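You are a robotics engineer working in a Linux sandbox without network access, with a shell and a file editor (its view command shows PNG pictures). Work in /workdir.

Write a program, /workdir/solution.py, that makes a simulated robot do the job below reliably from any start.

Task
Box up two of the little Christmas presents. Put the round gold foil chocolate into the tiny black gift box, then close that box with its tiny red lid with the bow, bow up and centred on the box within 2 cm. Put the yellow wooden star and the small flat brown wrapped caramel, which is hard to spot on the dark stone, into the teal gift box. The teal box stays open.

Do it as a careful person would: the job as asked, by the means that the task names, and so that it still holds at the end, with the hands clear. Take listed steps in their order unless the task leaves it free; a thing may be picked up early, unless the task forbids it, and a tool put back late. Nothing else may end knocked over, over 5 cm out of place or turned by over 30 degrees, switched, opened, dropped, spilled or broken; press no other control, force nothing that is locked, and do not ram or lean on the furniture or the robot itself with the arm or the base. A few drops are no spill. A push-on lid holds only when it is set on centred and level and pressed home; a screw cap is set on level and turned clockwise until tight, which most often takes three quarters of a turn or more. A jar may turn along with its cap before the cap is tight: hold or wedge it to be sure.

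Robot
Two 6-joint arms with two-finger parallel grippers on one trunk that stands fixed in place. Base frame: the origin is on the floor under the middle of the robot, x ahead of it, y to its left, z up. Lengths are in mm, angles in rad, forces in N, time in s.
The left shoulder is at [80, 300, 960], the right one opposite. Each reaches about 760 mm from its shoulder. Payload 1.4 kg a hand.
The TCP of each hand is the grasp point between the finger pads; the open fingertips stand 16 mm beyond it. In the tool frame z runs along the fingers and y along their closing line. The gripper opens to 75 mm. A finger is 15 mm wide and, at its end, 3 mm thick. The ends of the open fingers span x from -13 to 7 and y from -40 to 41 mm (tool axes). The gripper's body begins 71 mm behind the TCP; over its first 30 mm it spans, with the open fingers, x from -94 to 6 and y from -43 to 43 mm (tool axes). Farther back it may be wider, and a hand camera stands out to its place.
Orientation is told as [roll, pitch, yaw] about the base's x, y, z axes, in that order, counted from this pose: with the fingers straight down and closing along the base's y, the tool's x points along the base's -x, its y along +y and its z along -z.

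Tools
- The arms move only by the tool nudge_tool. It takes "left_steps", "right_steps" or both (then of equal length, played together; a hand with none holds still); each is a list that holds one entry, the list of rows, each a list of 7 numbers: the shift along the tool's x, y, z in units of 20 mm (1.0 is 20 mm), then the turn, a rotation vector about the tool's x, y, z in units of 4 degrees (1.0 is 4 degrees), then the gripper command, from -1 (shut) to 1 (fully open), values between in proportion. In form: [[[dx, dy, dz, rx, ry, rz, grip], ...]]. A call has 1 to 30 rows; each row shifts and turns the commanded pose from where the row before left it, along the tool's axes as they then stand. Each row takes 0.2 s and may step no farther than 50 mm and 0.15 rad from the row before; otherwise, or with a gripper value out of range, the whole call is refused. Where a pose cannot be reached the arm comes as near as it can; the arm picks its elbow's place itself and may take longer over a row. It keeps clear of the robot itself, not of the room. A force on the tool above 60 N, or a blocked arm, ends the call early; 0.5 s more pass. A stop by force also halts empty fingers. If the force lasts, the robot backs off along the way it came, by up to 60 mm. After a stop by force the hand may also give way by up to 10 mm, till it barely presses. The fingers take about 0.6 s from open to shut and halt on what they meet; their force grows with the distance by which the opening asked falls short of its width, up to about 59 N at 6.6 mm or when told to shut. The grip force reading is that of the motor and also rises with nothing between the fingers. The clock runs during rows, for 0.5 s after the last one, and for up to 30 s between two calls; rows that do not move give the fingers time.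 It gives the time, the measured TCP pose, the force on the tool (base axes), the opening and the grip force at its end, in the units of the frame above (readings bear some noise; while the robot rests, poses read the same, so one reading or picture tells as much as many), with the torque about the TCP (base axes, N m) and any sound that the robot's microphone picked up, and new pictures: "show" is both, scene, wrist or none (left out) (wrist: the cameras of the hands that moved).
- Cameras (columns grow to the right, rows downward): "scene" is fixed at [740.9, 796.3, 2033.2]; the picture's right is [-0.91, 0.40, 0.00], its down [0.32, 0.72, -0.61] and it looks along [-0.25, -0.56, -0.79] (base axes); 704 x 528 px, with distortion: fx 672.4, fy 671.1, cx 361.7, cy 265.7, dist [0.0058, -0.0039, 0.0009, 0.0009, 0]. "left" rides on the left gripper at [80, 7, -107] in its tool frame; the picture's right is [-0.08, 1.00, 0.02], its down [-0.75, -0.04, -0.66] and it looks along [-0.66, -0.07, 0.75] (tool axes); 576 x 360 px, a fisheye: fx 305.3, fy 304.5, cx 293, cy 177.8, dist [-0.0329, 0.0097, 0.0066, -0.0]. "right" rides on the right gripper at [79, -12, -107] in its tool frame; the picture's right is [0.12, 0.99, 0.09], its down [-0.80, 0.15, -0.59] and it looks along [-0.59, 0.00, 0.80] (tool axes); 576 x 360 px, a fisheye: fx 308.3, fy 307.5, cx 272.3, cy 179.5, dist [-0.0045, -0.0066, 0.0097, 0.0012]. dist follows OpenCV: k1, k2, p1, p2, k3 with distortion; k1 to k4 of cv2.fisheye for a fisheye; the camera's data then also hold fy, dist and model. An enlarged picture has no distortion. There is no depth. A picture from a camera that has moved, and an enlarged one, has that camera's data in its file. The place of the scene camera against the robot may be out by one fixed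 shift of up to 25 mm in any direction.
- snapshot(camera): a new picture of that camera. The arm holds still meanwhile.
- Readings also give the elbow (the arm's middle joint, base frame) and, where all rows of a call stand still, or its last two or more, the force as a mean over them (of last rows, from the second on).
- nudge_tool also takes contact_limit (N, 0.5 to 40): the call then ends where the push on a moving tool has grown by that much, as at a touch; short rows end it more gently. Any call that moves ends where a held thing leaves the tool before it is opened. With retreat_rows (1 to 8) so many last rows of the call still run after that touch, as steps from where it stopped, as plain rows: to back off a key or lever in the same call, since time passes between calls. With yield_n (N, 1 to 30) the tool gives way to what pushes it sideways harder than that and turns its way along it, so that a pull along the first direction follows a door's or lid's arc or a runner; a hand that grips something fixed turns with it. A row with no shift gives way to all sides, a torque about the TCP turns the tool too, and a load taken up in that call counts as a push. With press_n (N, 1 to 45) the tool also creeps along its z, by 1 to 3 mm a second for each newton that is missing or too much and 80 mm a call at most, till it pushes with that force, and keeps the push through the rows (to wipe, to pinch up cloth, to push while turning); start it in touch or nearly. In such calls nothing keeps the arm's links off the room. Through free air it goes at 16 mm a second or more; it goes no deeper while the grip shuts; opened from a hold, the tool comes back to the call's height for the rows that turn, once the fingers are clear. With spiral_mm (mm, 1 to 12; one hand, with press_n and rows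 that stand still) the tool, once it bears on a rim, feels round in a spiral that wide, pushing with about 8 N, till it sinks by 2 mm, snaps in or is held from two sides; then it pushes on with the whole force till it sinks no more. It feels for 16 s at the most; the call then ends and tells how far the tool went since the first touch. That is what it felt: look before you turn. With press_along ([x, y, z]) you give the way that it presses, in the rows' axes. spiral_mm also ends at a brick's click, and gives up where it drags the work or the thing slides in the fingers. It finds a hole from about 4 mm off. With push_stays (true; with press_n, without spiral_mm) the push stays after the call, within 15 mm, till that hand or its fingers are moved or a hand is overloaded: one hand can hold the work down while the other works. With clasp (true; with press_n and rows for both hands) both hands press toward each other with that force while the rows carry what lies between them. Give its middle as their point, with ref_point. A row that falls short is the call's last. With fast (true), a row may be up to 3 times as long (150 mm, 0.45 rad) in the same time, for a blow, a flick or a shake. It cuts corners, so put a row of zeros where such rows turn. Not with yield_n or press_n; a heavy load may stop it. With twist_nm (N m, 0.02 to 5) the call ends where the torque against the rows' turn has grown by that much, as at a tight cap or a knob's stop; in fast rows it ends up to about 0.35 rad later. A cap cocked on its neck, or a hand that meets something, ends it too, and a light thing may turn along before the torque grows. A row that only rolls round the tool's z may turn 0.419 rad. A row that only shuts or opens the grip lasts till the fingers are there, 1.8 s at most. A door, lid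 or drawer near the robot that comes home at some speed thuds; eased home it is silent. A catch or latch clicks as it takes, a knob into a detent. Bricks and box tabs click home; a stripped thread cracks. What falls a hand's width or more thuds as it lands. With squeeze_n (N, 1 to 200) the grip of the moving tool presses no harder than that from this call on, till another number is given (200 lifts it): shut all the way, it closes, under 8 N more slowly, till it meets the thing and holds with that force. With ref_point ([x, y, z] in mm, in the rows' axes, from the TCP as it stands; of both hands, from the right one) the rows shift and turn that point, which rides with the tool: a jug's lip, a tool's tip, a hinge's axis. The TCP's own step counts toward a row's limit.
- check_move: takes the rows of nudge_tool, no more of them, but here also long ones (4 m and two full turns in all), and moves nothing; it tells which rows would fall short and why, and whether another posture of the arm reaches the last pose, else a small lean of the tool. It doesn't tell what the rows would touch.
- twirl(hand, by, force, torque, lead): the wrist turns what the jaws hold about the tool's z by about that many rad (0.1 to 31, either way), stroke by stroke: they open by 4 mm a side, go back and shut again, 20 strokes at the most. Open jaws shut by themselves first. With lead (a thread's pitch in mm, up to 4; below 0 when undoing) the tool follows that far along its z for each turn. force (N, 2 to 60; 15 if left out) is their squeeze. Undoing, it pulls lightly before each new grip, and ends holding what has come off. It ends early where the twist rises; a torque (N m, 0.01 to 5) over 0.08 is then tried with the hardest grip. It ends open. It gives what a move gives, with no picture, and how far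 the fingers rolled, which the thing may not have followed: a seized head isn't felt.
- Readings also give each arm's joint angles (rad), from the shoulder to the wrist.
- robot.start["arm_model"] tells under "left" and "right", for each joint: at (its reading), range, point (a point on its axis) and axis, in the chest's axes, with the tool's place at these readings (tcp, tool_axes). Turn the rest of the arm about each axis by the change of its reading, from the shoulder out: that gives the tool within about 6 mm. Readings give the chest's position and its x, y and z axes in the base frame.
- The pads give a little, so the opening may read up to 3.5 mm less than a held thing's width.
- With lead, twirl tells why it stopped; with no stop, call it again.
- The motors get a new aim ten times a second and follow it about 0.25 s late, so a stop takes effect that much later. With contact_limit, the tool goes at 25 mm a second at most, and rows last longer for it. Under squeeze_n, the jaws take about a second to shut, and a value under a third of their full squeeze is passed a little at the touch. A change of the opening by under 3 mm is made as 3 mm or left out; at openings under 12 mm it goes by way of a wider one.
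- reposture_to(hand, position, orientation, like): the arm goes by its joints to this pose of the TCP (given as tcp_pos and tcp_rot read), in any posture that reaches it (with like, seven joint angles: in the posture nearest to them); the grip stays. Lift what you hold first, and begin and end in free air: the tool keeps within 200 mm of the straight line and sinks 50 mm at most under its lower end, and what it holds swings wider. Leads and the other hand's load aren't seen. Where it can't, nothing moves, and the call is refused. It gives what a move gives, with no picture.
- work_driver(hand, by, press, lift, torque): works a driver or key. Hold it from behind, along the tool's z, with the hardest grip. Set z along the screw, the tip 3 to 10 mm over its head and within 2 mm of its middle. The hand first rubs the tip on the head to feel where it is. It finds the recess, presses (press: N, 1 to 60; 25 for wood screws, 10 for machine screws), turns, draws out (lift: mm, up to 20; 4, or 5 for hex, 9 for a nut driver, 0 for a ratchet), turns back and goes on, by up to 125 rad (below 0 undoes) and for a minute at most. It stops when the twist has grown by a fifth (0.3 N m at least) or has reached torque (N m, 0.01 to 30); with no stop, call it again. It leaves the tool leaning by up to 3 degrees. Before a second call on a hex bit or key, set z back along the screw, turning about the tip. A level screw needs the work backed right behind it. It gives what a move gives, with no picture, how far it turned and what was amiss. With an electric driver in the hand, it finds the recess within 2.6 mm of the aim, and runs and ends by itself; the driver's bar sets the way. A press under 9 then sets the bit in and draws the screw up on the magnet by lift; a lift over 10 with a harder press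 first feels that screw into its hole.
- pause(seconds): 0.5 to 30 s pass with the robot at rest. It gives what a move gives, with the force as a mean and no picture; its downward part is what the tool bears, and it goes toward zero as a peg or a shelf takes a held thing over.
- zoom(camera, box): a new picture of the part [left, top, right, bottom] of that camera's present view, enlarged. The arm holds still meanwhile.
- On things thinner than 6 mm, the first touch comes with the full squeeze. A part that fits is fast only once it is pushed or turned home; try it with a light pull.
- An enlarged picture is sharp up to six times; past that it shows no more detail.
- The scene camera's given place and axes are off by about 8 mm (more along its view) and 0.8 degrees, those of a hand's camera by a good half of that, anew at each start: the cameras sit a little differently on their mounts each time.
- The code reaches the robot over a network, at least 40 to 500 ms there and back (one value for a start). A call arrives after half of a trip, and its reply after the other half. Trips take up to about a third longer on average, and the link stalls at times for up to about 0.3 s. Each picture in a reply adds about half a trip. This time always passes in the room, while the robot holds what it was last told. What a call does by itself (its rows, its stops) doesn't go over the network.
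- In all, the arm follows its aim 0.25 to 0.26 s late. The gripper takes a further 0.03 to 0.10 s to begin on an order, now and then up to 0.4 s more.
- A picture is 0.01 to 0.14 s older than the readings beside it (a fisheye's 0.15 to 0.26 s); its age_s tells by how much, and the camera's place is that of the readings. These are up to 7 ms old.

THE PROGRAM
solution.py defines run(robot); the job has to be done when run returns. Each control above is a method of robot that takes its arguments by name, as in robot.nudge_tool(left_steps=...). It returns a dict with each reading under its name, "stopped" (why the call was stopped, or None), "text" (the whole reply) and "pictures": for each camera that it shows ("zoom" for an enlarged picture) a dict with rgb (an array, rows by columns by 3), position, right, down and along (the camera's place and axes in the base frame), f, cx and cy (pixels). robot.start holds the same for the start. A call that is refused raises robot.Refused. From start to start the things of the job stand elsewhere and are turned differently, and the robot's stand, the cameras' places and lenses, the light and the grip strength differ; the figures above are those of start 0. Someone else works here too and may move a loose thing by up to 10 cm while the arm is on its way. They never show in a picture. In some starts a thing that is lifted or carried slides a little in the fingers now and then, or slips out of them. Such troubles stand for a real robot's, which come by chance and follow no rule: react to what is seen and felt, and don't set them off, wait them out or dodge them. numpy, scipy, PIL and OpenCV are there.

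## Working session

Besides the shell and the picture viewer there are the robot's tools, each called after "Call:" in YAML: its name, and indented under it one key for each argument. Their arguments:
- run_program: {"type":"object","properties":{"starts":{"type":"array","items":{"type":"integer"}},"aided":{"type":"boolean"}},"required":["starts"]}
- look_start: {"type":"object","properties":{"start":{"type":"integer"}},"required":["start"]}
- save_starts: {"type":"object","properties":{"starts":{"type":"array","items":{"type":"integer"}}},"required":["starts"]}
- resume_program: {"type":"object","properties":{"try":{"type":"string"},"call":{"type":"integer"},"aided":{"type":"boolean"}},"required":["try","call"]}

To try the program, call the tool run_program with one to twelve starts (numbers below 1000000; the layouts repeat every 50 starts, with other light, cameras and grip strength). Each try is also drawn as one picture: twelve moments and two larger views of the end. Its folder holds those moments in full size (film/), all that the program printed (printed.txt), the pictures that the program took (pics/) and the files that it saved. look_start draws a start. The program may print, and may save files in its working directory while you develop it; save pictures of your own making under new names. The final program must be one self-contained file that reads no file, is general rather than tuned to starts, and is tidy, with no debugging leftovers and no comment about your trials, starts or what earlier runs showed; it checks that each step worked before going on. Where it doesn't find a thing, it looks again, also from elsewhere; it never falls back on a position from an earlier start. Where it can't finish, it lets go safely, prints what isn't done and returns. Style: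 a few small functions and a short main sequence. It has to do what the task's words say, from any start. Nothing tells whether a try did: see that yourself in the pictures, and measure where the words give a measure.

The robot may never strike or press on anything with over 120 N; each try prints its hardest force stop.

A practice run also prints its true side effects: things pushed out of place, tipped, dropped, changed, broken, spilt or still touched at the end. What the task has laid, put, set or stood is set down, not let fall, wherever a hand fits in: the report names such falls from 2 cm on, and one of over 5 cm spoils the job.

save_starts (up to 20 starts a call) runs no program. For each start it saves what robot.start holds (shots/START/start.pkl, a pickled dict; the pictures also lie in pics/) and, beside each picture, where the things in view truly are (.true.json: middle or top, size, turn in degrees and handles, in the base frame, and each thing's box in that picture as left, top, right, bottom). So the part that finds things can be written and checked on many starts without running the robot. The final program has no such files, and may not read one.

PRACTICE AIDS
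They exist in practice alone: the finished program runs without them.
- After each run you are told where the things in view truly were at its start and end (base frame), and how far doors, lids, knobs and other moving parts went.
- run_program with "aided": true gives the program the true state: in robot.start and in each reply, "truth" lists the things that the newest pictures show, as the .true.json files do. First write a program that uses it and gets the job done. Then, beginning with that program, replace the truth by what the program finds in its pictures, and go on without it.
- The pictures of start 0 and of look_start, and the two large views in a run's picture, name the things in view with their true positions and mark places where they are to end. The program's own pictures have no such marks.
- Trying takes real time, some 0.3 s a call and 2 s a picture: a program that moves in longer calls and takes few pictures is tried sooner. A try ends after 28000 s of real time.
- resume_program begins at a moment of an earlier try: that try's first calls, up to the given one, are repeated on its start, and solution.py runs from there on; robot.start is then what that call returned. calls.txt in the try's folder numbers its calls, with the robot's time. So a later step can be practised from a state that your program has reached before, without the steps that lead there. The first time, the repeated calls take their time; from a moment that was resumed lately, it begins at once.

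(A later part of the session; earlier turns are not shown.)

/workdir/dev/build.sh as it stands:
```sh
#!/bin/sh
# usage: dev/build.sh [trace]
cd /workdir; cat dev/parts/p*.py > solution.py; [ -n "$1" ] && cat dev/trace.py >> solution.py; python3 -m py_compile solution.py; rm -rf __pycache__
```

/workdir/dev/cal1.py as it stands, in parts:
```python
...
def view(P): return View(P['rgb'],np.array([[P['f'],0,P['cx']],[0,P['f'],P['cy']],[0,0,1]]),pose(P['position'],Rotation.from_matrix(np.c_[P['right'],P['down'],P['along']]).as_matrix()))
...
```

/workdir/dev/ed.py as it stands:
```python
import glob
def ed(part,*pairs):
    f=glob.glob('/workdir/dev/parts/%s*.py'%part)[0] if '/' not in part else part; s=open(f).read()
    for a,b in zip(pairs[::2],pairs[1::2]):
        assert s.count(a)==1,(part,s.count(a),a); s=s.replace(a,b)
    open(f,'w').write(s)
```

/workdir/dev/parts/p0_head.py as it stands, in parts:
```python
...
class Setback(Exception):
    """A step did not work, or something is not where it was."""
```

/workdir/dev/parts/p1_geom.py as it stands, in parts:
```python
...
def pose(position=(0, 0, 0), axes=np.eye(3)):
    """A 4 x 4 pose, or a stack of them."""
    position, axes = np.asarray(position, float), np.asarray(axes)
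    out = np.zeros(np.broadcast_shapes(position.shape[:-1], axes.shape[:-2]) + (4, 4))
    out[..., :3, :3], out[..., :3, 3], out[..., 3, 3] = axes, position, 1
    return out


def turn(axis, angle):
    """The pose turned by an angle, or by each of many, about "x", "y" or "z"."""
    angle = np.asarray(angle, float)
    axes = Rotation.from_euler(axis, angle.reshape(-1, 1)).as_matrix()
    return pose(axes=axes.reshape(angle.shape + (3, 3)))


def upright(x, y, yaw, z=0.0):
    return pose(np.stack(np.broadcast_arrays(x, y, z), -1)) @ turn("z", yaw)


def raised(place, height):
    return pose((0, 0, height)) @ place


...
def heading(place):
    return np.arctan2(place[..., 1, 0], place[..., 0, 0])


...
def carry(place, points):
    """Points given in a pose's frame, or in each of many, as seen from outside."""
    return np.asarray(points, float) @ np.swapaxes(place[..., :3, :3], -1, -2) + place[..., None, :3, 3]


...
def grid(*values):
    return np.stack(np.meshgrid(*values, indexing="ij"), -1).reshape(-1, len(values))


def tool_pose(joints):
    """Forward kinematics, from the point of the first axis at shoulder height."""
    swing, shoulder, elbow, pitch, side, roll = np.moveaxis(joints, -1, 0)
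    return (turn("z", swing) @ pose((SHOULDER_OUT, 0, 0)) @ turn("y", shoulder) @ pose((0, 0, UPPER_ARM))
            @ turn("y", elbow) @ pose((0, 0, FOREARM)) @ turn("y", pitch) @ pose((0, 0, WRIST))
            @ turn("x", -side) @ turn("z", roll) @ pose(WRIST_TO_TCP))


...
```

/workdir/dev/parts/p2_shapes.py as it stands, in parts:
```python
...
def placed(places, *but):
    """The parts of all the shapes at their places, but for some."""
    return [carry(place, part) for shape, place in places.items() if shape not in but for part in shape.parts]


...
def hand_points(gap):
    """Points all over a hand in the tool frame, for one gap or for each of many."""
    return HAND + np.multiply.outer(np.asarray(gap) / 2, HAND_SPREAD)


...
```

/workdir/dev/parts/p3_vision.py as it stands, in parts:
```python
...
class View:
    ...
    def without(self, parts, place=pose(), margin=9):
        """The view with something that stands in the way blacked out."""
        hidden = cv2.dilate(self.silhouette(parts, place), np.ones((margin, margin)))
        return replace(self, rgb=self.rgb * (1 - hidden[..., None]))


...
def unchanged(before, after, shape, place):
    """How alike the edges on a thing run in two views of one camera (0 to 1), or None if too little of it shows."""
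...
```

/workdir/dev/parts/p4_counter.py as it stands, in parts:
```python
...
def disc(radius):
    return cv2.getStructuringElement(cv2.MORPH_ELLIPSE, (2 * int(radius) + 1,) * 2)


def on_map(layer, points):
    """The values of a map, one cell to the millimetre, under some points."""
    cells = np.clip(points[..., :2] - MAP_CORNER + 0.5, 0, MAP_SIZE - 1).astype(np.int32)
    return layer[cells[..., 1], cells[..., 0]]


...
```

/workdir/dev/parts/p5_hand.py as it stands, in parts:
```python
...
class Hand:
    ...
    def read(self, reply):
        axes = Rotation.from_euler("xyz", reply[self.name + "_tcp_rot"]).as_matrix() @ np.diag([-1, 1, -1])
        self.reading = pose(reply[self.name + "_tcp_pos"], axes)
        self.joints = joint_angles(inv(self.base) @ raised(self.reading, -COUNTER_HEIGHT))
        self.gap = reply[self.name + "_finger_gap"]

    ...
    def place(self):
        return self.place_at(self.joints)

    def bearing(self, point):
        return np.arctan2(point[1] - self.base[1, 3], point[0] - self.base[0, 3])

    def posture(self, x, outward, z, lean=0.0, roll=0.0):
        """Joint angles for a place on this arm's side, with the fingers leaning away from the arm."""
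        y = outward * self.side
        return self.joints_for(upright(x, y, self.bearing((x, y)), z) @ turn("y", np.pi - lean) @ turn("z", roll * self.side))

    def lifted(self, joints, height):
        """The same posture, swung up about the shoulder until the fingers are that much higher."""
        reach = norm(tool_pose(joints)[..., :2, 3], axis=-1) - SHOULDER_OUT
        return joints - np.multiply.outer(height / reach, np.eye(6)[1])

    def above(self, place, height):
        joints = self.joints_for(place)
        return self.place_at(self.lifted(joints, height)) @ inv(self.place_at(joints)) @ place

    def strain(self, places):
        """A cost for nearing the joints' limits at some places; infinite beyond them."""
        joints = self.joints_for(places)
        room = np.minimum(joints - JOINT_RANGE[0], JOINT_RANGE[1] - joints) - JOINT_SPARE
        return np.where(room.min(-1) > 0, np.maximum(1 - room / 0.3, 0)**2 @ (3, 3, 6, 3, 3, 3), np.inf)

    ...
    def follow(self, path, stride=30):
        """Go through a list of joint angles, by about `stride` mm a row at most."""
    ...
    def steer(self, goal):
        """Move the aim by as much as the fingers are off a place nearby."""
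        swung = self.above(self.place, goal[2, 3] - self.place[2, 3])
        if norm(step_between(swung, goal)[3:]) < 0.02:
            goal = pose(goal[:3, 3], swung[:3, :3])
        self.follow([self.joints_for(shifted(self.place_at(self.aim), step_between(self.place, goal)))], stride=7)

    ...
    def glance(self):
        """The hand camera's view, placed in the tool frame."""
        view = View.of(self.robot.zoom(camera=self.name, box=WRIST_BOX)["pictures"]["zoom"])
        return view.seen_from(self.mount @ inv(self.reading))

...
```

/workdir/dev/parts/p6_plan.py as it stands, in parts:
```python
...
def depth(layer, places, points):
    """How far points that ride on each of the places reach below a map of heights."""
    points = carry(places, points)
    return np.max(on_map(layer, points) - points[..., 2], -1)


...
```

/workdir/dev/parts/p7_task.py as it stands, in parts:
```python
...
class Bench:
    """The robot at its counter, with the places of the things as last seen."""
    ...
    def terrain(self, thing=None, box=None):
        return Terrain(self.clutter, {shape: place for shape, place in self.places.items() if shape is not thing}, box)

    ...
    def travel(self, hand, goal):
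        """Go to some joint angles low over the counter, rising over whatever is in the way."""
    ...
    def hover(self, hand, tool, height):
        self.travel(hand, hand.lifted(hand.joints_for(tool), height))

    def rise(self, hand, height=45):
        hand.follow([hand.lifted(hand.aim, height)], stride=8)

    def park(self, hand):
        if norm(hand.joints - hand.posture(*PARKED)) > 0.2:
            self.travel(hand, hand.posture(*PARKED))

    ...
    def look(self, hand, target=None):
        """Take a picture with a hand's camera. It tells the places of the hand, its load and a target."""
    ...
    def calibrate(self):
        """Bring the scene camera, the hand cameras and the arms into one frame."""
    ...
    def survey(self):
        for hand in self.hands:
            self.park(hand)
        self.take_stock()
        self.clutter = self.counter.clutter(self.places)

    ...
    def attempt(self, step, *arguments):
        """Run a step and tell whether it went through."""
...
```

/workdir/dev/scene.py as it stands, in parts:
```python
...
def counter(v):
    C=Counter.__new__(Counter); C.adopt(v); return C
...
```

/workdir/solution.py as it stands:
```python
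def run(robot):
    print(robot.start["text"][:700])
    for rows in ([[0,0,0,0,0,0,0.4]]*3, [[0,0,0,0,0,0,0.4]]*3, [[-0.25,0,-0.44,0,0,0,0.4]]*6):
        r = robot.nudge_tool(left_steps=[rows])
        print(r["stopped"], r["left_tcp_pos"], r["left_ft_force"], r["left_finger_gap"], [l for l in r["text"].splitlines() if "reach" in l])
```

```bash
cd /workdir && python - <<'E'
import sys; sys.path.insert(0,'dev')
from ed import ed
ed('p0','TIP_HEIGHT = 2.0 ','TIP_HEIGHT = 3.0 ','LID_OFF, LID_ASKEW = 9.0, 0.3                             # how far a lid may be off its box','LID_OFF = 10.0                                            # how far a lid may be off the middle of its box')
ed('p5','''        self.gap = reply[self.name + "_finger_gap"]
''','''        self.gap, self.motors = reply[self.name + "_finger_gap"], reply[self.name + "_joint angles"]
''','''            stop = reply["stopped"] or ("out of reach" if "out of reach" in reply["text"] else None)
''','''            behind = norm((tool_pose(batch[-1]) - tool_pose(self.joints))[:3, 3])
            stop = reply["stopped"] or ("it falls short" if behind > 60 else None)
''','''    def grip(self, opening, **options):''','''    def renew_aim(self):
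        """Tell the arm its aim outright, since a stop or a row that fell short leaves it with another one."""
        reading = raised(self.base @ tool_pose(self.aim), COUNTER_HEIGHT)
        angles = Rotation.from_matrix(reading[:3, :3] @ FINGERS_DOWN).as_euler("xyz")
        self.read(self.robot.reposture_to(hand=self.name, position=reading[:3, 3].tolist(), orientation=angles.tolist(),
                                          like=list(self.motors)))

    def grip(self, opening, **options):''','@ np.diag([-1, 1, -1])','@ FINGERS_DOWN')
ed('p0','JOINT_RANGE =','FINGERS_DOWN = np.diag([-1, 1, -1])                       # the tool\'s axes where its angles read zero\nJOINT_RANGE =')
ed('p7','''        self.places, self.colours, self.decoys = {}, {}, {}
        self.packed, self.doubted = set(), []
''','''        self.places, self.colours = {}, {}
        self.packed, self.regripped, self.doubted = set(), set(), []
''','''    def rise(self, hand, height=45):
        hand.follow([hand.lifted(hand.aim, height)], stride=8)
''','''    def rise(self, hand, height, stride=8):
        hand.follow([hand.lifted(hand.aim, height)], stride)
''','''            self.travel(hand, hand.posture(*PARKED))
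''','''            self.travel(hand, hand.posture(*PARKED))
            hand.renew_aim()
''','''            hand.steer(hand.above(tool, height - drop))
            allowed -= drop
''','''            hand.steer(hand.above(tool, height - drop))
            allowed = min(allowed - drop, hand.place[2, 3] - tool[2, 3] + 5)
''','''        likeness = unchanged(self.counter.view, now, shape, place)
''','''        others = placed(self.places, shape, BOX_OF.get(shape))
        likeness = unchanged(self.counter.view.without(others, margin=3), now, shape, place)
''','self.places | self.decoys, None if','self.places, None if','placed(self.places | self.decoys)','placed(self.places)',
'''and whether it is centred and in line with it.''','''and whether it is centred on it.''',''' and abs(np.sin(heading(lid) - heading(box))) < LID_ASKEW''','',
'''        place = self.places[thing]
        if (hand.place - place @ grasp)[2, 3] > 9:
''','''        place, hold = self.places[thing], inv(hand.place) @ self.places[thing]
        if (hand.place - place @ grasp)[2, 3] > 9:
''','''        if abs(hand.gap - width) > 9:
            self.decoys[replace(thing)] = place
''','''        self.rise(hand, 10, stride=1)    # frees fingertips that drag on the counter
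        first_gap = hand.gap
        if abs(first_gap - width) > 9:
''','''        hand.load, hand.hold = thing, inv(hand.place) @ place
        hand.hold[1, 3] = inv(grasp)[1, 3]
        self.rise(hand)
        self.look(hand)
''','''        hand.load, hand.hold = thing, pose((0, (inv(grasp) - hold)[1, 3], 0)) @ hold
        self.rise(hand, 35)
        self.look(hand)
        if hand.gap < first_gap - 0.15 and thing not in self.regripped | {LID}:
            self.regripped.add(thing)
            raise Setback(f"the {thing.name} is creeping out of the fingers")
''','''            hand.load = None
            self.attempt(hand.grip, hand.gap + GRASP_ROOM)
''','''            hand.load = None
            if hand.place[2, 3] < 80:
                self.attempt(hand.grip, hand.gap + GRASP_ROOM)
                self.attempt(self.rise, hand, 50)
''')
E
dev/build.sh; cat >> solution.py <<'E'

def run(robot):
    np.set_printoptions(suppress=True, precision=1, linewidth=170)
    b = Bench(robot); b.calibrate(); b.survey(); T = b.terrain(); out = ''
    for h in b.hands:
        cam = h.glance().place[:3, 3]; out += '\n%s cam %s given %s' % (h.name[0], cam, cam - h.mount[:3, 3])
        for lean, z0, z1 in ((57, 46, 0), (25, 32, 0)):
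            tools = np.array([upright(x, y, h.bearing((x, y)), z0) @ turn('y', np.pi - np.radians(lean)) for x, y in grid(range(480, 720, 10), h.side * np.arange(-60, 440, 20))])
            pts = hand_points(20)
            c = h.strain(tools) + np.maximum(depth(T.wide, tools, pts) + 3, 0) + 100 * (on_map(cv2.erode(b.counter.bare, disc(20)), carry(tools, [[100, 0, -110], [0, 0, 16]])).min(1) == 0)
            if c.min() > 8: out += ' none'; continue
            tool = tools[c.argmin()]; h.opening = 20; b.hover(h, tool, 40); b.look(h); h.steer(h.above(tool, 15)); b.look(h); h.steer(tool); b.look(h)
            zs = [h.place[2, 3]]
            for k in range(14):
                h.follow([h.lifted(h.aim, -3)], 7); zs.append(h.place[2, 3])
                if k > 2 and zs[-3] - zs[-1] < 1.5: break
            n = len(h.fixes); e = h.errors.copy(); b.look(h); p = h.place
            out += '\n  lean %.1f dz %s tip %.1f cam %.1f model %.1f%s' % (np.degrees(np.arccos(-p[2, 2])), -np.diff(zs)[-6:], carry(p, FINGER)[:, 2].min(), carry(p, [cam])[0, 2], carry(p, HOUSING[2])[:, 2].min(), ' NOREG' * np.allclose(e, h.errors))
            b.rise(h, 50)
        b.park(h)
    print(out)
E
```

```text
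(no output)
```

Call:
run_program:
  starts: [13,3,24]
  aided: true

```text
start 13: the program ran to its end; ended at 121 s after 88 calls; force stops 0; side effects: none; picture: runs/026_start13/film.png
truly, at the start (base frame, mm): foil chocolate middle [555.0, -206.0, 919.0], turned 67.0 degrees; small gift box middle [657.0, -79.0, 923.0], turned -124.0 degrees; lid with a bow middle [519.0, -402.0, 920.0], turned 146.0 degrees; wooden star middle [547.0, 307.0, 918.0], turned -6.0 degrees; gift box middle [702.0, 64.0, 941.0], turned -2.0 degrees; wrapped caramel middle [533.0, -57.0, 919.0], turned -19.0 degrees; front packing tape middle [739.0, -322.0, 995.0], turned -90.0 degrees; box lid middle [539.0, -692.0, 931.0], turned -95.0 degrees; marker pen middle [798.0, -124.0, 919.0], turned -100.0 degrees
truly, at the end (base frame, mm): foil chocolate middle [555.0, -206.0, 919.0], turned 67.0 degrees; small gift box middle [657.0, -79.0, 923.0], turned -124.0 degrees; lid with a bow middle [519.0, -402.0, 920.0], turned 146.0 degrees; wooden star middle [547.0, 307.0, 918.0], turned -6.0 degrees; gift box middle [702.0, 64.0, 941.0], turned -2.0 degrees; wrapped caramel middle [533.0, -57.0, 919.0], turned -19.0 degrees; box lid middle [539.0, -692.0, 931.0], turned -95.0 degrees
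truly, parts that move: top kitchen chest drawer slides from 0 (shut) to 585 (open) mm: 0 at the start, 0 to 0 on the way, 0 at the end; second kitchen chest drawer slides from 0 (shut) to 585 (open) mm: 0 at the start, 0 to 0 on the way, 0 at the end

l cam [  91.9    3.  -102.9] given [  84.5    4.7 -102.7]
  lean 53.9 dz [3.2 4.2 2.1 3.3 0.4 0.5] tip 0.9 cam 2.1 model -8.0 NOREG none
r cam [  81.1   -7.3 -103.5] given [  85.    -7.9 -101.9]
  lean 54.3 dz [3.7 0.4 4.5 4.7 0.3 0.2] tip 1.8 cam 11.0 model -8.3 none

start 3: the program ran to its end; ended at 95 s after 74 calls; force stops 0; side effects: none; picture: runs/026_start3/film.png
truly, at the start (base frame, mm): foil chocolate middle [530.0, -177.0, 919.0], turned -47.0 degrees; small gift box middle [498.0, -419.0, 924.0], turned 139.0 degrees; lid with a bow middle [442.0, -177.0, 920.0], turned 48.0 degrees; wooden star middle [445.0, 259.0, 919.0], turned 51.0 degrees; gift box middle [487.0, 126.0, 942.0], turned 76.0 degrees; wrapped caramel middle [516.0, -48.0, 920.0], turned 66.0 degrees; front packing tape middle [619.0, -409.0, 996.0], turned -95.0 degrees; marker pen middle [695.0, -217.0, 919.0], turned -105.0 degrees; top kitchen chest drawer middle [657.0, -114.0, 779.0], slid to 0.0 (shut 0.0, open 585.0); mug middle [681.0, 182.0, 960.0], turned -154.0 degrees; marker cap middle [744.0, -232.0, 919.0], turned -105.0 degrees
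truly, at the end (base frame, mm): foil chocolate middle [530.0, -177.0, 919.0], turned -47.0 degrees; small gift box middle [498.0, -419.0, 924.0], turned 139.0 degrees; lid with a bow middle [442.0, -177.0, 920.0], turned 48.0 degrees; wooden star middle [445.0, 259.0, 919.0], turned 51.0 degrees; gift box middle [487.0, 126.0, 942.0], turned 76.0 degrees; wrapped caramel middle [516.0, -48.0, 920.0], turned 66.0 degrees; box lid middle [475.0, -707.0, 932.0], turned -67.0 degrees; front packing tape middle [619.0, -409.0, 996.0], turned -95.0 degrees
truly, parts that move: top kitchen chest drawer slides from 0 (shut) to 585 (open) mm: 0 at the start, 0 to 0 on the way, 0 at the end; second kitchen chest drawer slides from 0 (shut) to 585 (open) mm: 0 at the start, 0 to 0 on the way, 0 at the end

l cam [  82.5    1.5 -109.5] given [  78.3    3.8 -104.8] none none
r cam [  79.7   -3.5 -113.7] given [  80.1   -7.7 -106.3]
  lean 53.5 dz [1.6 4.3 1.  1.5 0.3 0.3] tip 1.6 cam 19.8 model -6.3
  lean 23.6 dz [ 3.8  3.7  1.3  1.9  0.4 -0.1] tip 2.5 cam 92.1 model 63.8

start 24: the program ran to its end; ended at 148 s after 104 calls; force stops 0; side effects: none; picture: runs/026_start24/film.png
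truly, at the start (base frame, mm): foil chocolate middle [545.0, -106.0, 920.0], turned -178.0 degrees; small gift box middle [425.0, -55.0, 925.0], turned 128.0 degrees; lid with a bow middle [437.0, -447.0, 921.0], turned 142.0 degrees; wooden star middle [534.0, 289.0, 919.0], turned -158.0 degrees; gift box middle [458.0, 165.0, 942.0], turned 40.0 degrees; wrapped caramel middle [610.0, 16.0, 921.0], turned 132.0 degrees; front packing tape middle [600.0, -384.0, 996.0], turned -95.0 degrees; mug middle [662.0, 263.0, 960.0], turned -157.0 degrees; box lid middle [433.0, -794.0, 932.0], turned -141.0 degrees
truly, at the end (base frame, mm): foil chocolate middle [545.0, -106.0, 920.0], turned -178.0 degrees; small gift box middle [425.0, -55.0, 925.0], turned 128.0 degrees; lid with a bow middle [437.0, -447.0, 921.0], turned 142.0 degrees; wooden star middle [534.0, 289.0, 919.0], turned -158.0 degrees; gift box middle [458.0, 165.0, 942.0], turned 40.0 degrees; wrapped caramel middle [610.0, 16.0, 921.0], turned 132.0 degrees; box lid middle [433.0, -794.0, 932.0], turned -141.0 degrees; front packing tape middle [600.0, -384.0, 996.0], turned -95.0 degrees
truly, parts that move: top kitchen chest drawer slides from 0 (shut) to 585 (open) mm: 0 at the start, 0 to 0 on the way, 0 at the end; second kitchen chest drawer slides from 0 (shut) to 585 (open) mm: 0 at the start, 0 to 0 on the way, 0 at the end

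l cam [  80.9   11.1 -105. ] given [  76.9    7.6 -101.7]
  lean 53.9 dz [3.3 0.8 3.1 2.3 0.1 0.2] tip 1.4 cam 12.8 model -7.6 none
r cam [  78.6  -11.5 -103.4] given [  80.2  -11.2 -105.6]
  lean 52.7 dz [1.9 3.7 4.7 2.9 0.3 0.3] tip 1.0 cam 15.8 model -4.6
  lean 23.2 dz [5.  0.1 3.9 2.  0.1 0.2] tip 0.5 cam 81.9 model 62.8
```

```bash
cd /workdir && cat dev/build.sh && wc -l dev/parts/* && cat dev/parts/p0* dev/parts/p5* dev/parts/p6*
```

```text
#!/bin/sh
# usage: dev/build.sh [trace]
cd /workdir; cat dev/parts/p*.py > solution.py; [ -n "$1" ] && cat dev/trace.py >> solution.py; python3 -m py_compile solution.py; rm -rf __pycache__
   40 dev/parts/p0_head.py
   79 dev/parts/p1_geom.py
  109 dev/parts/p2_shapes.py
  167 dev/parts/p3_vision.py
  180 dev/parts/p4_counter.py
  144 dev/parts/p5_hand.py
  125 dev/parts/p6_plan.py
  347 dev/parts/p7_task.py
 1191 total
"""Box up the presents."""
from dataclasses import dataclass, replace
from functools import cached_property

import cv2
import numpy as np
from numpy.linalg import inv, norm
from scipy import ndimage
from scipy.optimize import least_squares, minimize
from scipy.spatial import ConvexHull
from scipy.spatial.transform import Rotation

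SHOULDER_OUT, UPPER_ARM, FOREARM, WRIST = 20.0, 264.0, 252.2, 74.0
WRIST_TO_TCP = np.array([44.0, 0.0, 166.3])
FINGERS_DOWN = np.diag([-1, 1, -1])                       # the tool's axes where its angles read zero
JOINT_RANGE = np.array([[-1.3, -1.0, 0.15, -1.2, -1.2, -2.04], [1.3, 1.6, 2.6, 1.75, 1.2, 2.04]])
JOINT_SPARE = np.array([0.1, 0.1, 0.12, 0.04, 0.1, 0.04])
ARM_ERRORS = np.r_[np.full(6, 0.04), np.full(3, 30.0)]    # usual offsets of the joints and of the arm's foot
FULL_GAP = 75.0
GRASP_ROOM = 15.0                                         # how much wider than a thing the fingers open
TIP_HEIGHT = 3.0                                          # least height of a hand above the counter
LEANS = np.radians([-20, -10, 0, 10, 20, 28, 35, 41, 46, 50, 52])
LID_OFF = 10.0                                            # how far a lid may be off the middle of its box
MOVES = 7                                                 # for each thing, at the most
STAGING_COST = 4.0
PAD = np.array([-1.0, 0.0, 9.0])                          # the point between the pads that holds small things
PARKED = (170, 470, 100)
OUTLOOKS = [(450, 380, 115, 0.31), (470, 210, 115, 0.38), (450, 40, 115, 0.52, 0.44)]
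WRIST_BOX = [108, 0, 468, 360]
COUNTER_HEIGHT = 910.0                                    # a first guess, which the survey corrects
MAP_CORNER, MAP_SIZE = np.array([280.0, -660.0]), np.array([630.0, 1320.0])
GRAIN_CELL = 0.7
SLIDE, SLIDE_AND_TURN = np.eye(6)[:3], np.eye(6)[[0, 1, 5]]
MM_PER_STEP = np.repeat([1, 200], 3)                      # weighs a shift and a rotation vector alike


class Setback(Exception):
    """A step did not work, or something is not where it was."""


# ---------------------------------------------------------------- the hands

class Hand:
    """One arm. It learns from its camera where its fingers truly are."""

    def __init__(self, robot, name):
        self.robot, self.name, self.side = robot, name, 1 if name == "left" else -1
        self.base = pose((60, 300 * self.side, 960 - COUNTER_HEIGHT))
        self.errors, self.fixes, self.mount = np.zeros(9), [], pose()
        self.opening, self.load, self.hold = FULL_GAP, None, pose()
        self.read(robot.start)
        self.aim = self.joints

    def read(self, reply):
        axes = Rotation.from_euler("xyz", reply[self.name + "_tcp_rot"]).as_matrix() @ FINGERS_DOWN
        self.reading = pose(reply[self.name + "_tcp_pos"], axes)
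        self.joints = joint_angles(inv(self.base) @ raised(self.reading, -COUNTER_HEIGHT))
        self.gap, self.motors = reply[self.name + "_finger_gap"], reply[self.name + "_joint angles"]

    def place_at(self, joints, errors=None):
        errors = self.errors if errors is None else errors
        return pose(errors[6:]) @ self.base @ tool_pose(joints + errors[:6])

    def joints_for(self, place):
        return joint_angles(inv(pose(self.errors[6:]) @ self.base) @ place, JOINT_RANGE[0, 2] + self.errors[2]) - self.errors[:6]

    @property
    def place(self):
        return self.place_at(self.joints)

    def bearing(self, point):
        return np.arctan2(point[1] - self.base[1, 3], point[0] - self.base[0, 3])

    def posture(self, x, outward, z, lean=0.0, roll=0.0):
        """Joint angles for a place on this arm's side, with the fingers leaning away from the arm."""
        y = outward * self.side
        return self.joints_for(upright(x, y, self.bearing((x, y)), z) @ turn("y", np.pi - lean) @ turn("z", roll * self.side))

    def lifted(self, joints, height):
        """The same posture, swung up about the shoulder until the fingers are that much higher."""
        reach = norm(tool_pose(joints)[..., :2, 3], axis=-1) - SHOULDER_OUT
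        return joints - np.multiply.outer(height / reach, np.eye(6)[1])

    def above(self, place, height):
        joints = self.joints_for(place)
        return self.place_at(self.lifted(joints, height)) @ inv(self.place_at(joints)) @ place

    def strain(self, places):
        """A cost for nearing the joints' limits at some places; infinite beyond them."""
        joints = self.joints_for(places)
        room = np.minimum(joints - JOINT_RANGE[0], JOINT_RANGE[1] - joints) - JOINT_SPARE
        return np.where(room.min(-1) > 0, np.maximum(1 - room / 0.3, 0)**2 @ (3, 3, 6, 3, 3, 3), np.inf)

    def send(self, aims, **options):
        """Move the aim through joint angles, one row for each."""
        while len(aims):
            batch = aims[:30]
            tools = tool_pose(np.vstack([self.aim, batch]))
            rows = [[*step[:3] / 20, *np.degrees(step[3:]) / 4, 2 * self.opening / FULL_GAP - 1]
                    for step in step_between(pose(), inv(tools[:-1]) @ tools[1:])]
            reply = self.robot.nudge_tool(**{self.name + "_steps": [np.array(rows).tolist()]}, **options)
            self.read(reply)
            behind = norm((tool_pose(batch[-1]) - tool_pose(self.joints))[:3, 3])
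            stop = reply["stopped"] or ("it falls short" if behind > 60 else None)
            done = 1 + norm(batch - self.joints, axis=1).argmin() if stop else len(batch)
            self.aim, aims = self.joints if stop else batch[-1], aims[done:]
            if stop and "left the tool" not in stop:    # also told when a thing only settles, so the camera decides
                raise Setback(f"the {self.name} arm stopped: {stop}")

    def follow(self, path, stride=30):
        """Go through a list of joint angles, by about `stride` mm a row at most."""
        aims = [self.aim]
        for joints in np.clip(path, *JOINT_RANGE):
            course = tool_pose(np.linspace(aims[-1], joints, 11))
            length = 10 * norm(np.reshape(step_between(course[:-1], course[1:]) * np.repeat([1, 290], 3), (-1, 3)), axis=1).max()
            aims += list(np.linspace(aims[-1], joints, 2 + int(length / stride))[1:])
        self.send(np.array(aims[1:] + aims[-1:]))

    def steer(self, goal):
        """Move the aim by as much as the fingers are off a place nearby."""
        swung = self.above(self.place, goal[2, 3] - self.place[2, 3])
        if norm(step_between(swung, goal)[3:]) < 0.02:
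            goal = pose(goal[:3, 3], swung[:3, :3])
        self.follow([self.joints_for(shifted(self.place_at(self.aim), step_between(self.place, goal)))], stride=7)

    def renew_aim(self):
        """Tell the arm its aim outright, since a stop or a row that fell short leaves it with another one."""
        reading = raised(self.base @ tool_pose(self.aim), COUNTER_HEIGHT)
        angles = Rotation.from_matrix(reading[:3, :3] @ FINGERS_DOWN).as_euler("xyz")
        self.read(self.robot.reposture_to(hand=self.name, position=reading[:3, 3].tolist(), orientation=angles.tolist(),
                                          like=list(self.motors)))

    def grip(self, opening, **options):
        self.opening = min(opening, FULL_GAP)
        self.send(np.tile(self.aim, (3, 1)), **options)

    def glance(self):
        """The hand camera's view, placed in the tool frame."""
        view = View.of(self.robot.zoom(camera=self.name, box=WRIST_BOX)["pictures"]["zoom"])
        return view.seen_from(self.mount @ inv(self.reading))

    def find_fingers(self):
        """Correct the camera's place on its bracket by where it sees the open fingers."""
        glance = self.glance()
        for _ in range(3):
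            self.mount = pose(mount_error(glance.seen_from(self.mount), self.gap)) @ self.mount

    def learn(self, joints, place):
        """Refit the arm's errors to the places found so far, trusting the newest most."""
        self.fixes = [fix for fix in self.fixes if norm(fix[0] - joints) > 0.12] + [(joints, place)]
        angles, places = map(np.array, zip(*self.fixes))
        doubt = np.r_[2 + norm(angles[:-1] - joints, axis=1), 0.15]

        def misfit(errors):
            steps = step_between(self.place_at(angles, errors), places)
            return np.r_[(steps * MM_PER_STEP / doubt[:, None]).ravel(), errors / ARM_ERRORS]
        self.errors = least_squares(misfit, self.errors, x_scale=ARM_ERRORS).x


def mount_error(view, gap):
    """The shift of a hand's camera that puts its lines of sight through both dark fingertips."""
    rows, offsets = [], []
    for tip in grid([-3], [-gap / 2 - 1, gap / 2 + 1], [16]):
        wide, narrow = view.around(tip, 24, 0.125), view.around(tip, 9, 0.125)
        drawn = cv2.GaussianBlur(np.float32(narrow.silhouette(finger_parts(gap), pose())), (0, 0), 3)
        likeness = cv2.matchTemplate(np.nan_to_num(wide.rgb.sum(2)), drawn, cv2.TM_CCOEFF_NORMED)
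        ray = wide.place[:3, :3] @ inv(wide.lens) @ np.r_[cv2.minMaxLoc(likeness)[2] + narrow.lens[:2, 2], 1]
        rows.append(np.cross(np.eye(3), ray))
        offsets.append(rows[-1] @ (tip - view.place[:3, 3]))
    return np.linalg.lstsq(np.vstack(rows), np.concatenate(offsets), rcond=None)[0]


def oversize(fixes):
    """By what factor the places found for the hands are too far apart for the arms' joint angles."""
    spread = np.r_[0.03, 0.02, ARM_ERRORS[:6], ARM_ERRORS]

    def misfit(x):
        errors = {"left": np.r_[x[2:8], x[14:]], "right": x[8:]}
        steps = [step_between(turn("z", x[1]) @ hand.place_at(joints, errors[hand.name]), shrunk(place, 1 + x[0]))
                 for hand, joints, place in fixes]
        return np.r_[np.ravel(steps * MM_PER_STEP), x / spread]
    return 1 + least_squares(misfit, np.zeros(len(spread)), x_scale=spread).x[0]


# ---------------------------------------------------------------- planning

class Terrain:
    """Maps of the heights on the counter, widened by safety margins."""

    def __init__(self, clutter, places, box=None):
        layers = {shape: self.draw(shape, place, clutter.shape) for shape, place in places.items()}
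        self.tight = cv2.dilate(np.max([0 * clutter, *layers.values()], 0), disc(2))
        self.loose = cv2.dilate(self.tight, disc(4))
        around = np.max([clutter, *(layers[shape] for shape in layers if shape is not box)], 0)
        self.near, self.wide = cv2.dilate(around, disc(5)), cv2.dilate(around, disc(12))
        self.travel = cv2.dilate(np.maximum(self.tight, clutter), disc(22))

    @staticmethod
    def draw(shape, place, size):
        layer = np.zeros(size, np.float32)
        for part in shape.walls or shape.parts:
            corners = carry(place, part)
            outline = cv2.convexHull(np.int32(16 * (corners[:, :2] - MAP_CORNER)))
            cv2.fillConvexPoly(layer, outline, corners[:, 2].max(), shift=4)
        return layer

    def crowding(self, tools, gaps):
        """A cost for how close a hand comes to things it has no business with."""
        near, wide = (np.sqrt(np.maximum(hand_depth(layer, tools, gaps), 0)) for layer in (self.near, self.wide))
        return near + 0.3 * wide


def depth(layer, places, points):
    """How far points that ride on each of the places reach below a map of heights."""
    points = carry(places, points)
    return np.max(on_map(layer, points) - points[..., 2], -1)


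def hand_depth(layer, tools, gaps):
    batches = np.array_split(np.arange(len(tools)), 1 + len(tools) // 300)
    return np.concatenate([depth(layer, tools[batch], hand_points(gaps[batch])) for batch in batches])


def grasps_of(thing):
    """Tool poses in a thing's frame with the fingertips just off the counter, their widths and their costs."""
    choice = grid(range(len(thing.grips)), LEANS, range(-3, 4))
    (x, y, yaw, widths), lean, slant = np.array(thing.grips)[choice[:, 0].astype(int)].T, choice[:, 1], choice[:, 2]
    tools = upright(x, y, yaw) @ turn("x", slant * thing.slant) @ turn("y", np.pi - lean) @ pose(-PAD)
    tools[:, 2, 3] += TIP_HEIGHT / (1 + abs(slant)) - carry(tools, hand_points(widths))[..., 2].min(1)
    fine = carry(tools, FINGER * (1, 0, 1))[..., 2].min(1) < thing.waist
    return tools[fine], widths[fine], (((lean - 0.3) / 0.5)**2 + slant**2)[fine]


def reach_costs(hand, terrain, places, grasps, widths):
    """For each place (rows) and grasp, the cost of taking a thing up or setting it down there."""
    tools = places[:, None] @ grasps
    costs = hand.strain(tools)
    able = np.isfinite(costs)
    gaps = np.broadcast_to(widths + GRASP_ROOM, able.shape)[able]
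    costs[able] += np.where(hand_depth(terrain.tight, tools[able], gaps) > 4, np.inf, terrain.crowding(tools[able], gaps))
    return costs


def seats_for(hand, terrain, thing, box, box_place):
    """Poses in which a thing touches down in or on a box, how far it then settles, and their costs."""
    def tilted(x, y, z, yaw, tilt):
        outward = hand.bearing(box_place[:3, 3]) - heading(box_place)
        return box_place @ upright(x, y, outward, z) @ turn("y", -tilt) @ turn("z", yaw - outward)
    if thing is LID:
        yaw, tilt = grid([0, np.pi], [0, 0.1, 0.2, 0.3]).T
        return tilted(0, 0, box.size[2] + 18 * tilt, yaw, tilt), 0 * tilt, 25 * tilt
    shifts = [0, -7, 7] if box is TEAL_BOX else [0]
    x, y, yaw, tilt = grid(shifts, shifts, np.arange(24) * np.pi / 12, [0, -0.25, 0.25, 0.5, 0.75]).T
    seats = tilted(x, y, 0, yaw, tilt) @ pose((0, 0, -thing.size[2] / 2))
    heights = depth(terrain.tight, seats, thing.skin)
    seats[:, 2, 3] += heights
    fits = heights < box.size[2] - 8
    costs = (tilt / 0.3)**2 + np.hypot(x, y) / 20 + 2 * (depth(terrain.loose, seats, thing.skin) > 20)
    return seats[fits], (heights - heights.min())[fits], costs[fits]


def seat_costs(hand, terrain, thing, seating, grasps, widths):
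    """For each seat (rows) and grasp, its cost and the tool's pose at which the fingers let go."""
    seats, settles, awkward = seating
    tools = seats[:, None] @ grasps
    able = np.isfinite(hand.strain(tools))
    rows, columns = np.nonzero(able)
    gaps = widths[columns] + thing.slack
    lifts = np.maximum(hand_depth(terrain.tight, tools[able], gaps), 0) * (thing is not LID)
    tools[rows, columns, 2, 3] += lifts
    falls, costs = lifts + settles[rows], np.full(able.shape, np.inf)
    costs[able] = np.where(falls < 43, falls / 8 + np.maximum(falls - 16, 0) / 2, np.inf) + awkward[rows] + hand.strain(tools[able])
    costs[costs > costs.min(0) + 3] = np.inf
    rows, columns = np.nonzero(np.isfinite(costs))
    costs[rows, columns] += terrain.crowding(tools[rows, columns], widths[columns] + thing.slack)
    return costs, tools


def staging_places(counter, terrain, thing):
    """Free places, well in from the edge, where one hand can leave a thing for the other."""
    free = cv2.morphologyEx(counter.bare, cv2.MORPH_CLOSE, disc(6)) & (terrain.near == 0)
    spots = grid(range(400, 700, 10), range(-200, 201, 10))
    room = on_map(cv2.distanceTransform(free, cv2.DIST_L2, 5), spots) - thing.radius
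    costs = np.hypot(spots[:, 0] - 60, abs(spots[:, 1]) + 300) + 3 * np.maximum(40 - room, 0) + 1000 * (room < 8)
    chosen = []
    for spot in spots[np.argsort(costs)]:
        if len(chosen) < 3 and all(norm(spot - other) > 35 for other in chosen):
            chosen.append(spot)
    return np.array([upright(*spot, yaw) for spot in chosen for yaw in np.arange(0, thing.period, 0.2)])


def plan_move(hands, counter, terrain, thing, box, places):
    """The best next move of a thing: hand, grasp, width, and a staging place unless it goes straight to the box."""
    grasps, widths, awkward = grasps_of(thing)
    stages = staging_places(counter, terrain(thing), thing)
    on_counter = np.concatenate([[places[thing]], stages])
    reach = np.array([reach_costs(hand, terrain(thing), on_counter, grasps, widths) for hand in hands])
    at_box = terrain(thing, box)
    seat = np.array([seat_costs(hand, at_box, thing, seats_for(hand, at_box, thing, box, places[box]), grasps, widths)[0].min(0)
                     for hand in hands]) + awkward
    take, stage = reach[:, :1] + awkward, reach[:, 1:]
    onward = np.min(stage + seat[:, None], (0, 2)) + STAGING_COST
    totals = take + np.concatenate([seat[:, None] - awkward, stage + onward[:, None]], 1)
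    if not np.isfinite(totals.min()):
        raise Setback(f"no hand can bring the {thing.name} to the {box.name}")
    hand, way, grasp = np.unravel_index(totals.argmin(), totals.shape)
    return hands[hand], grasps[grasp], widths[grasp], stages[way - 1] if way else None
```

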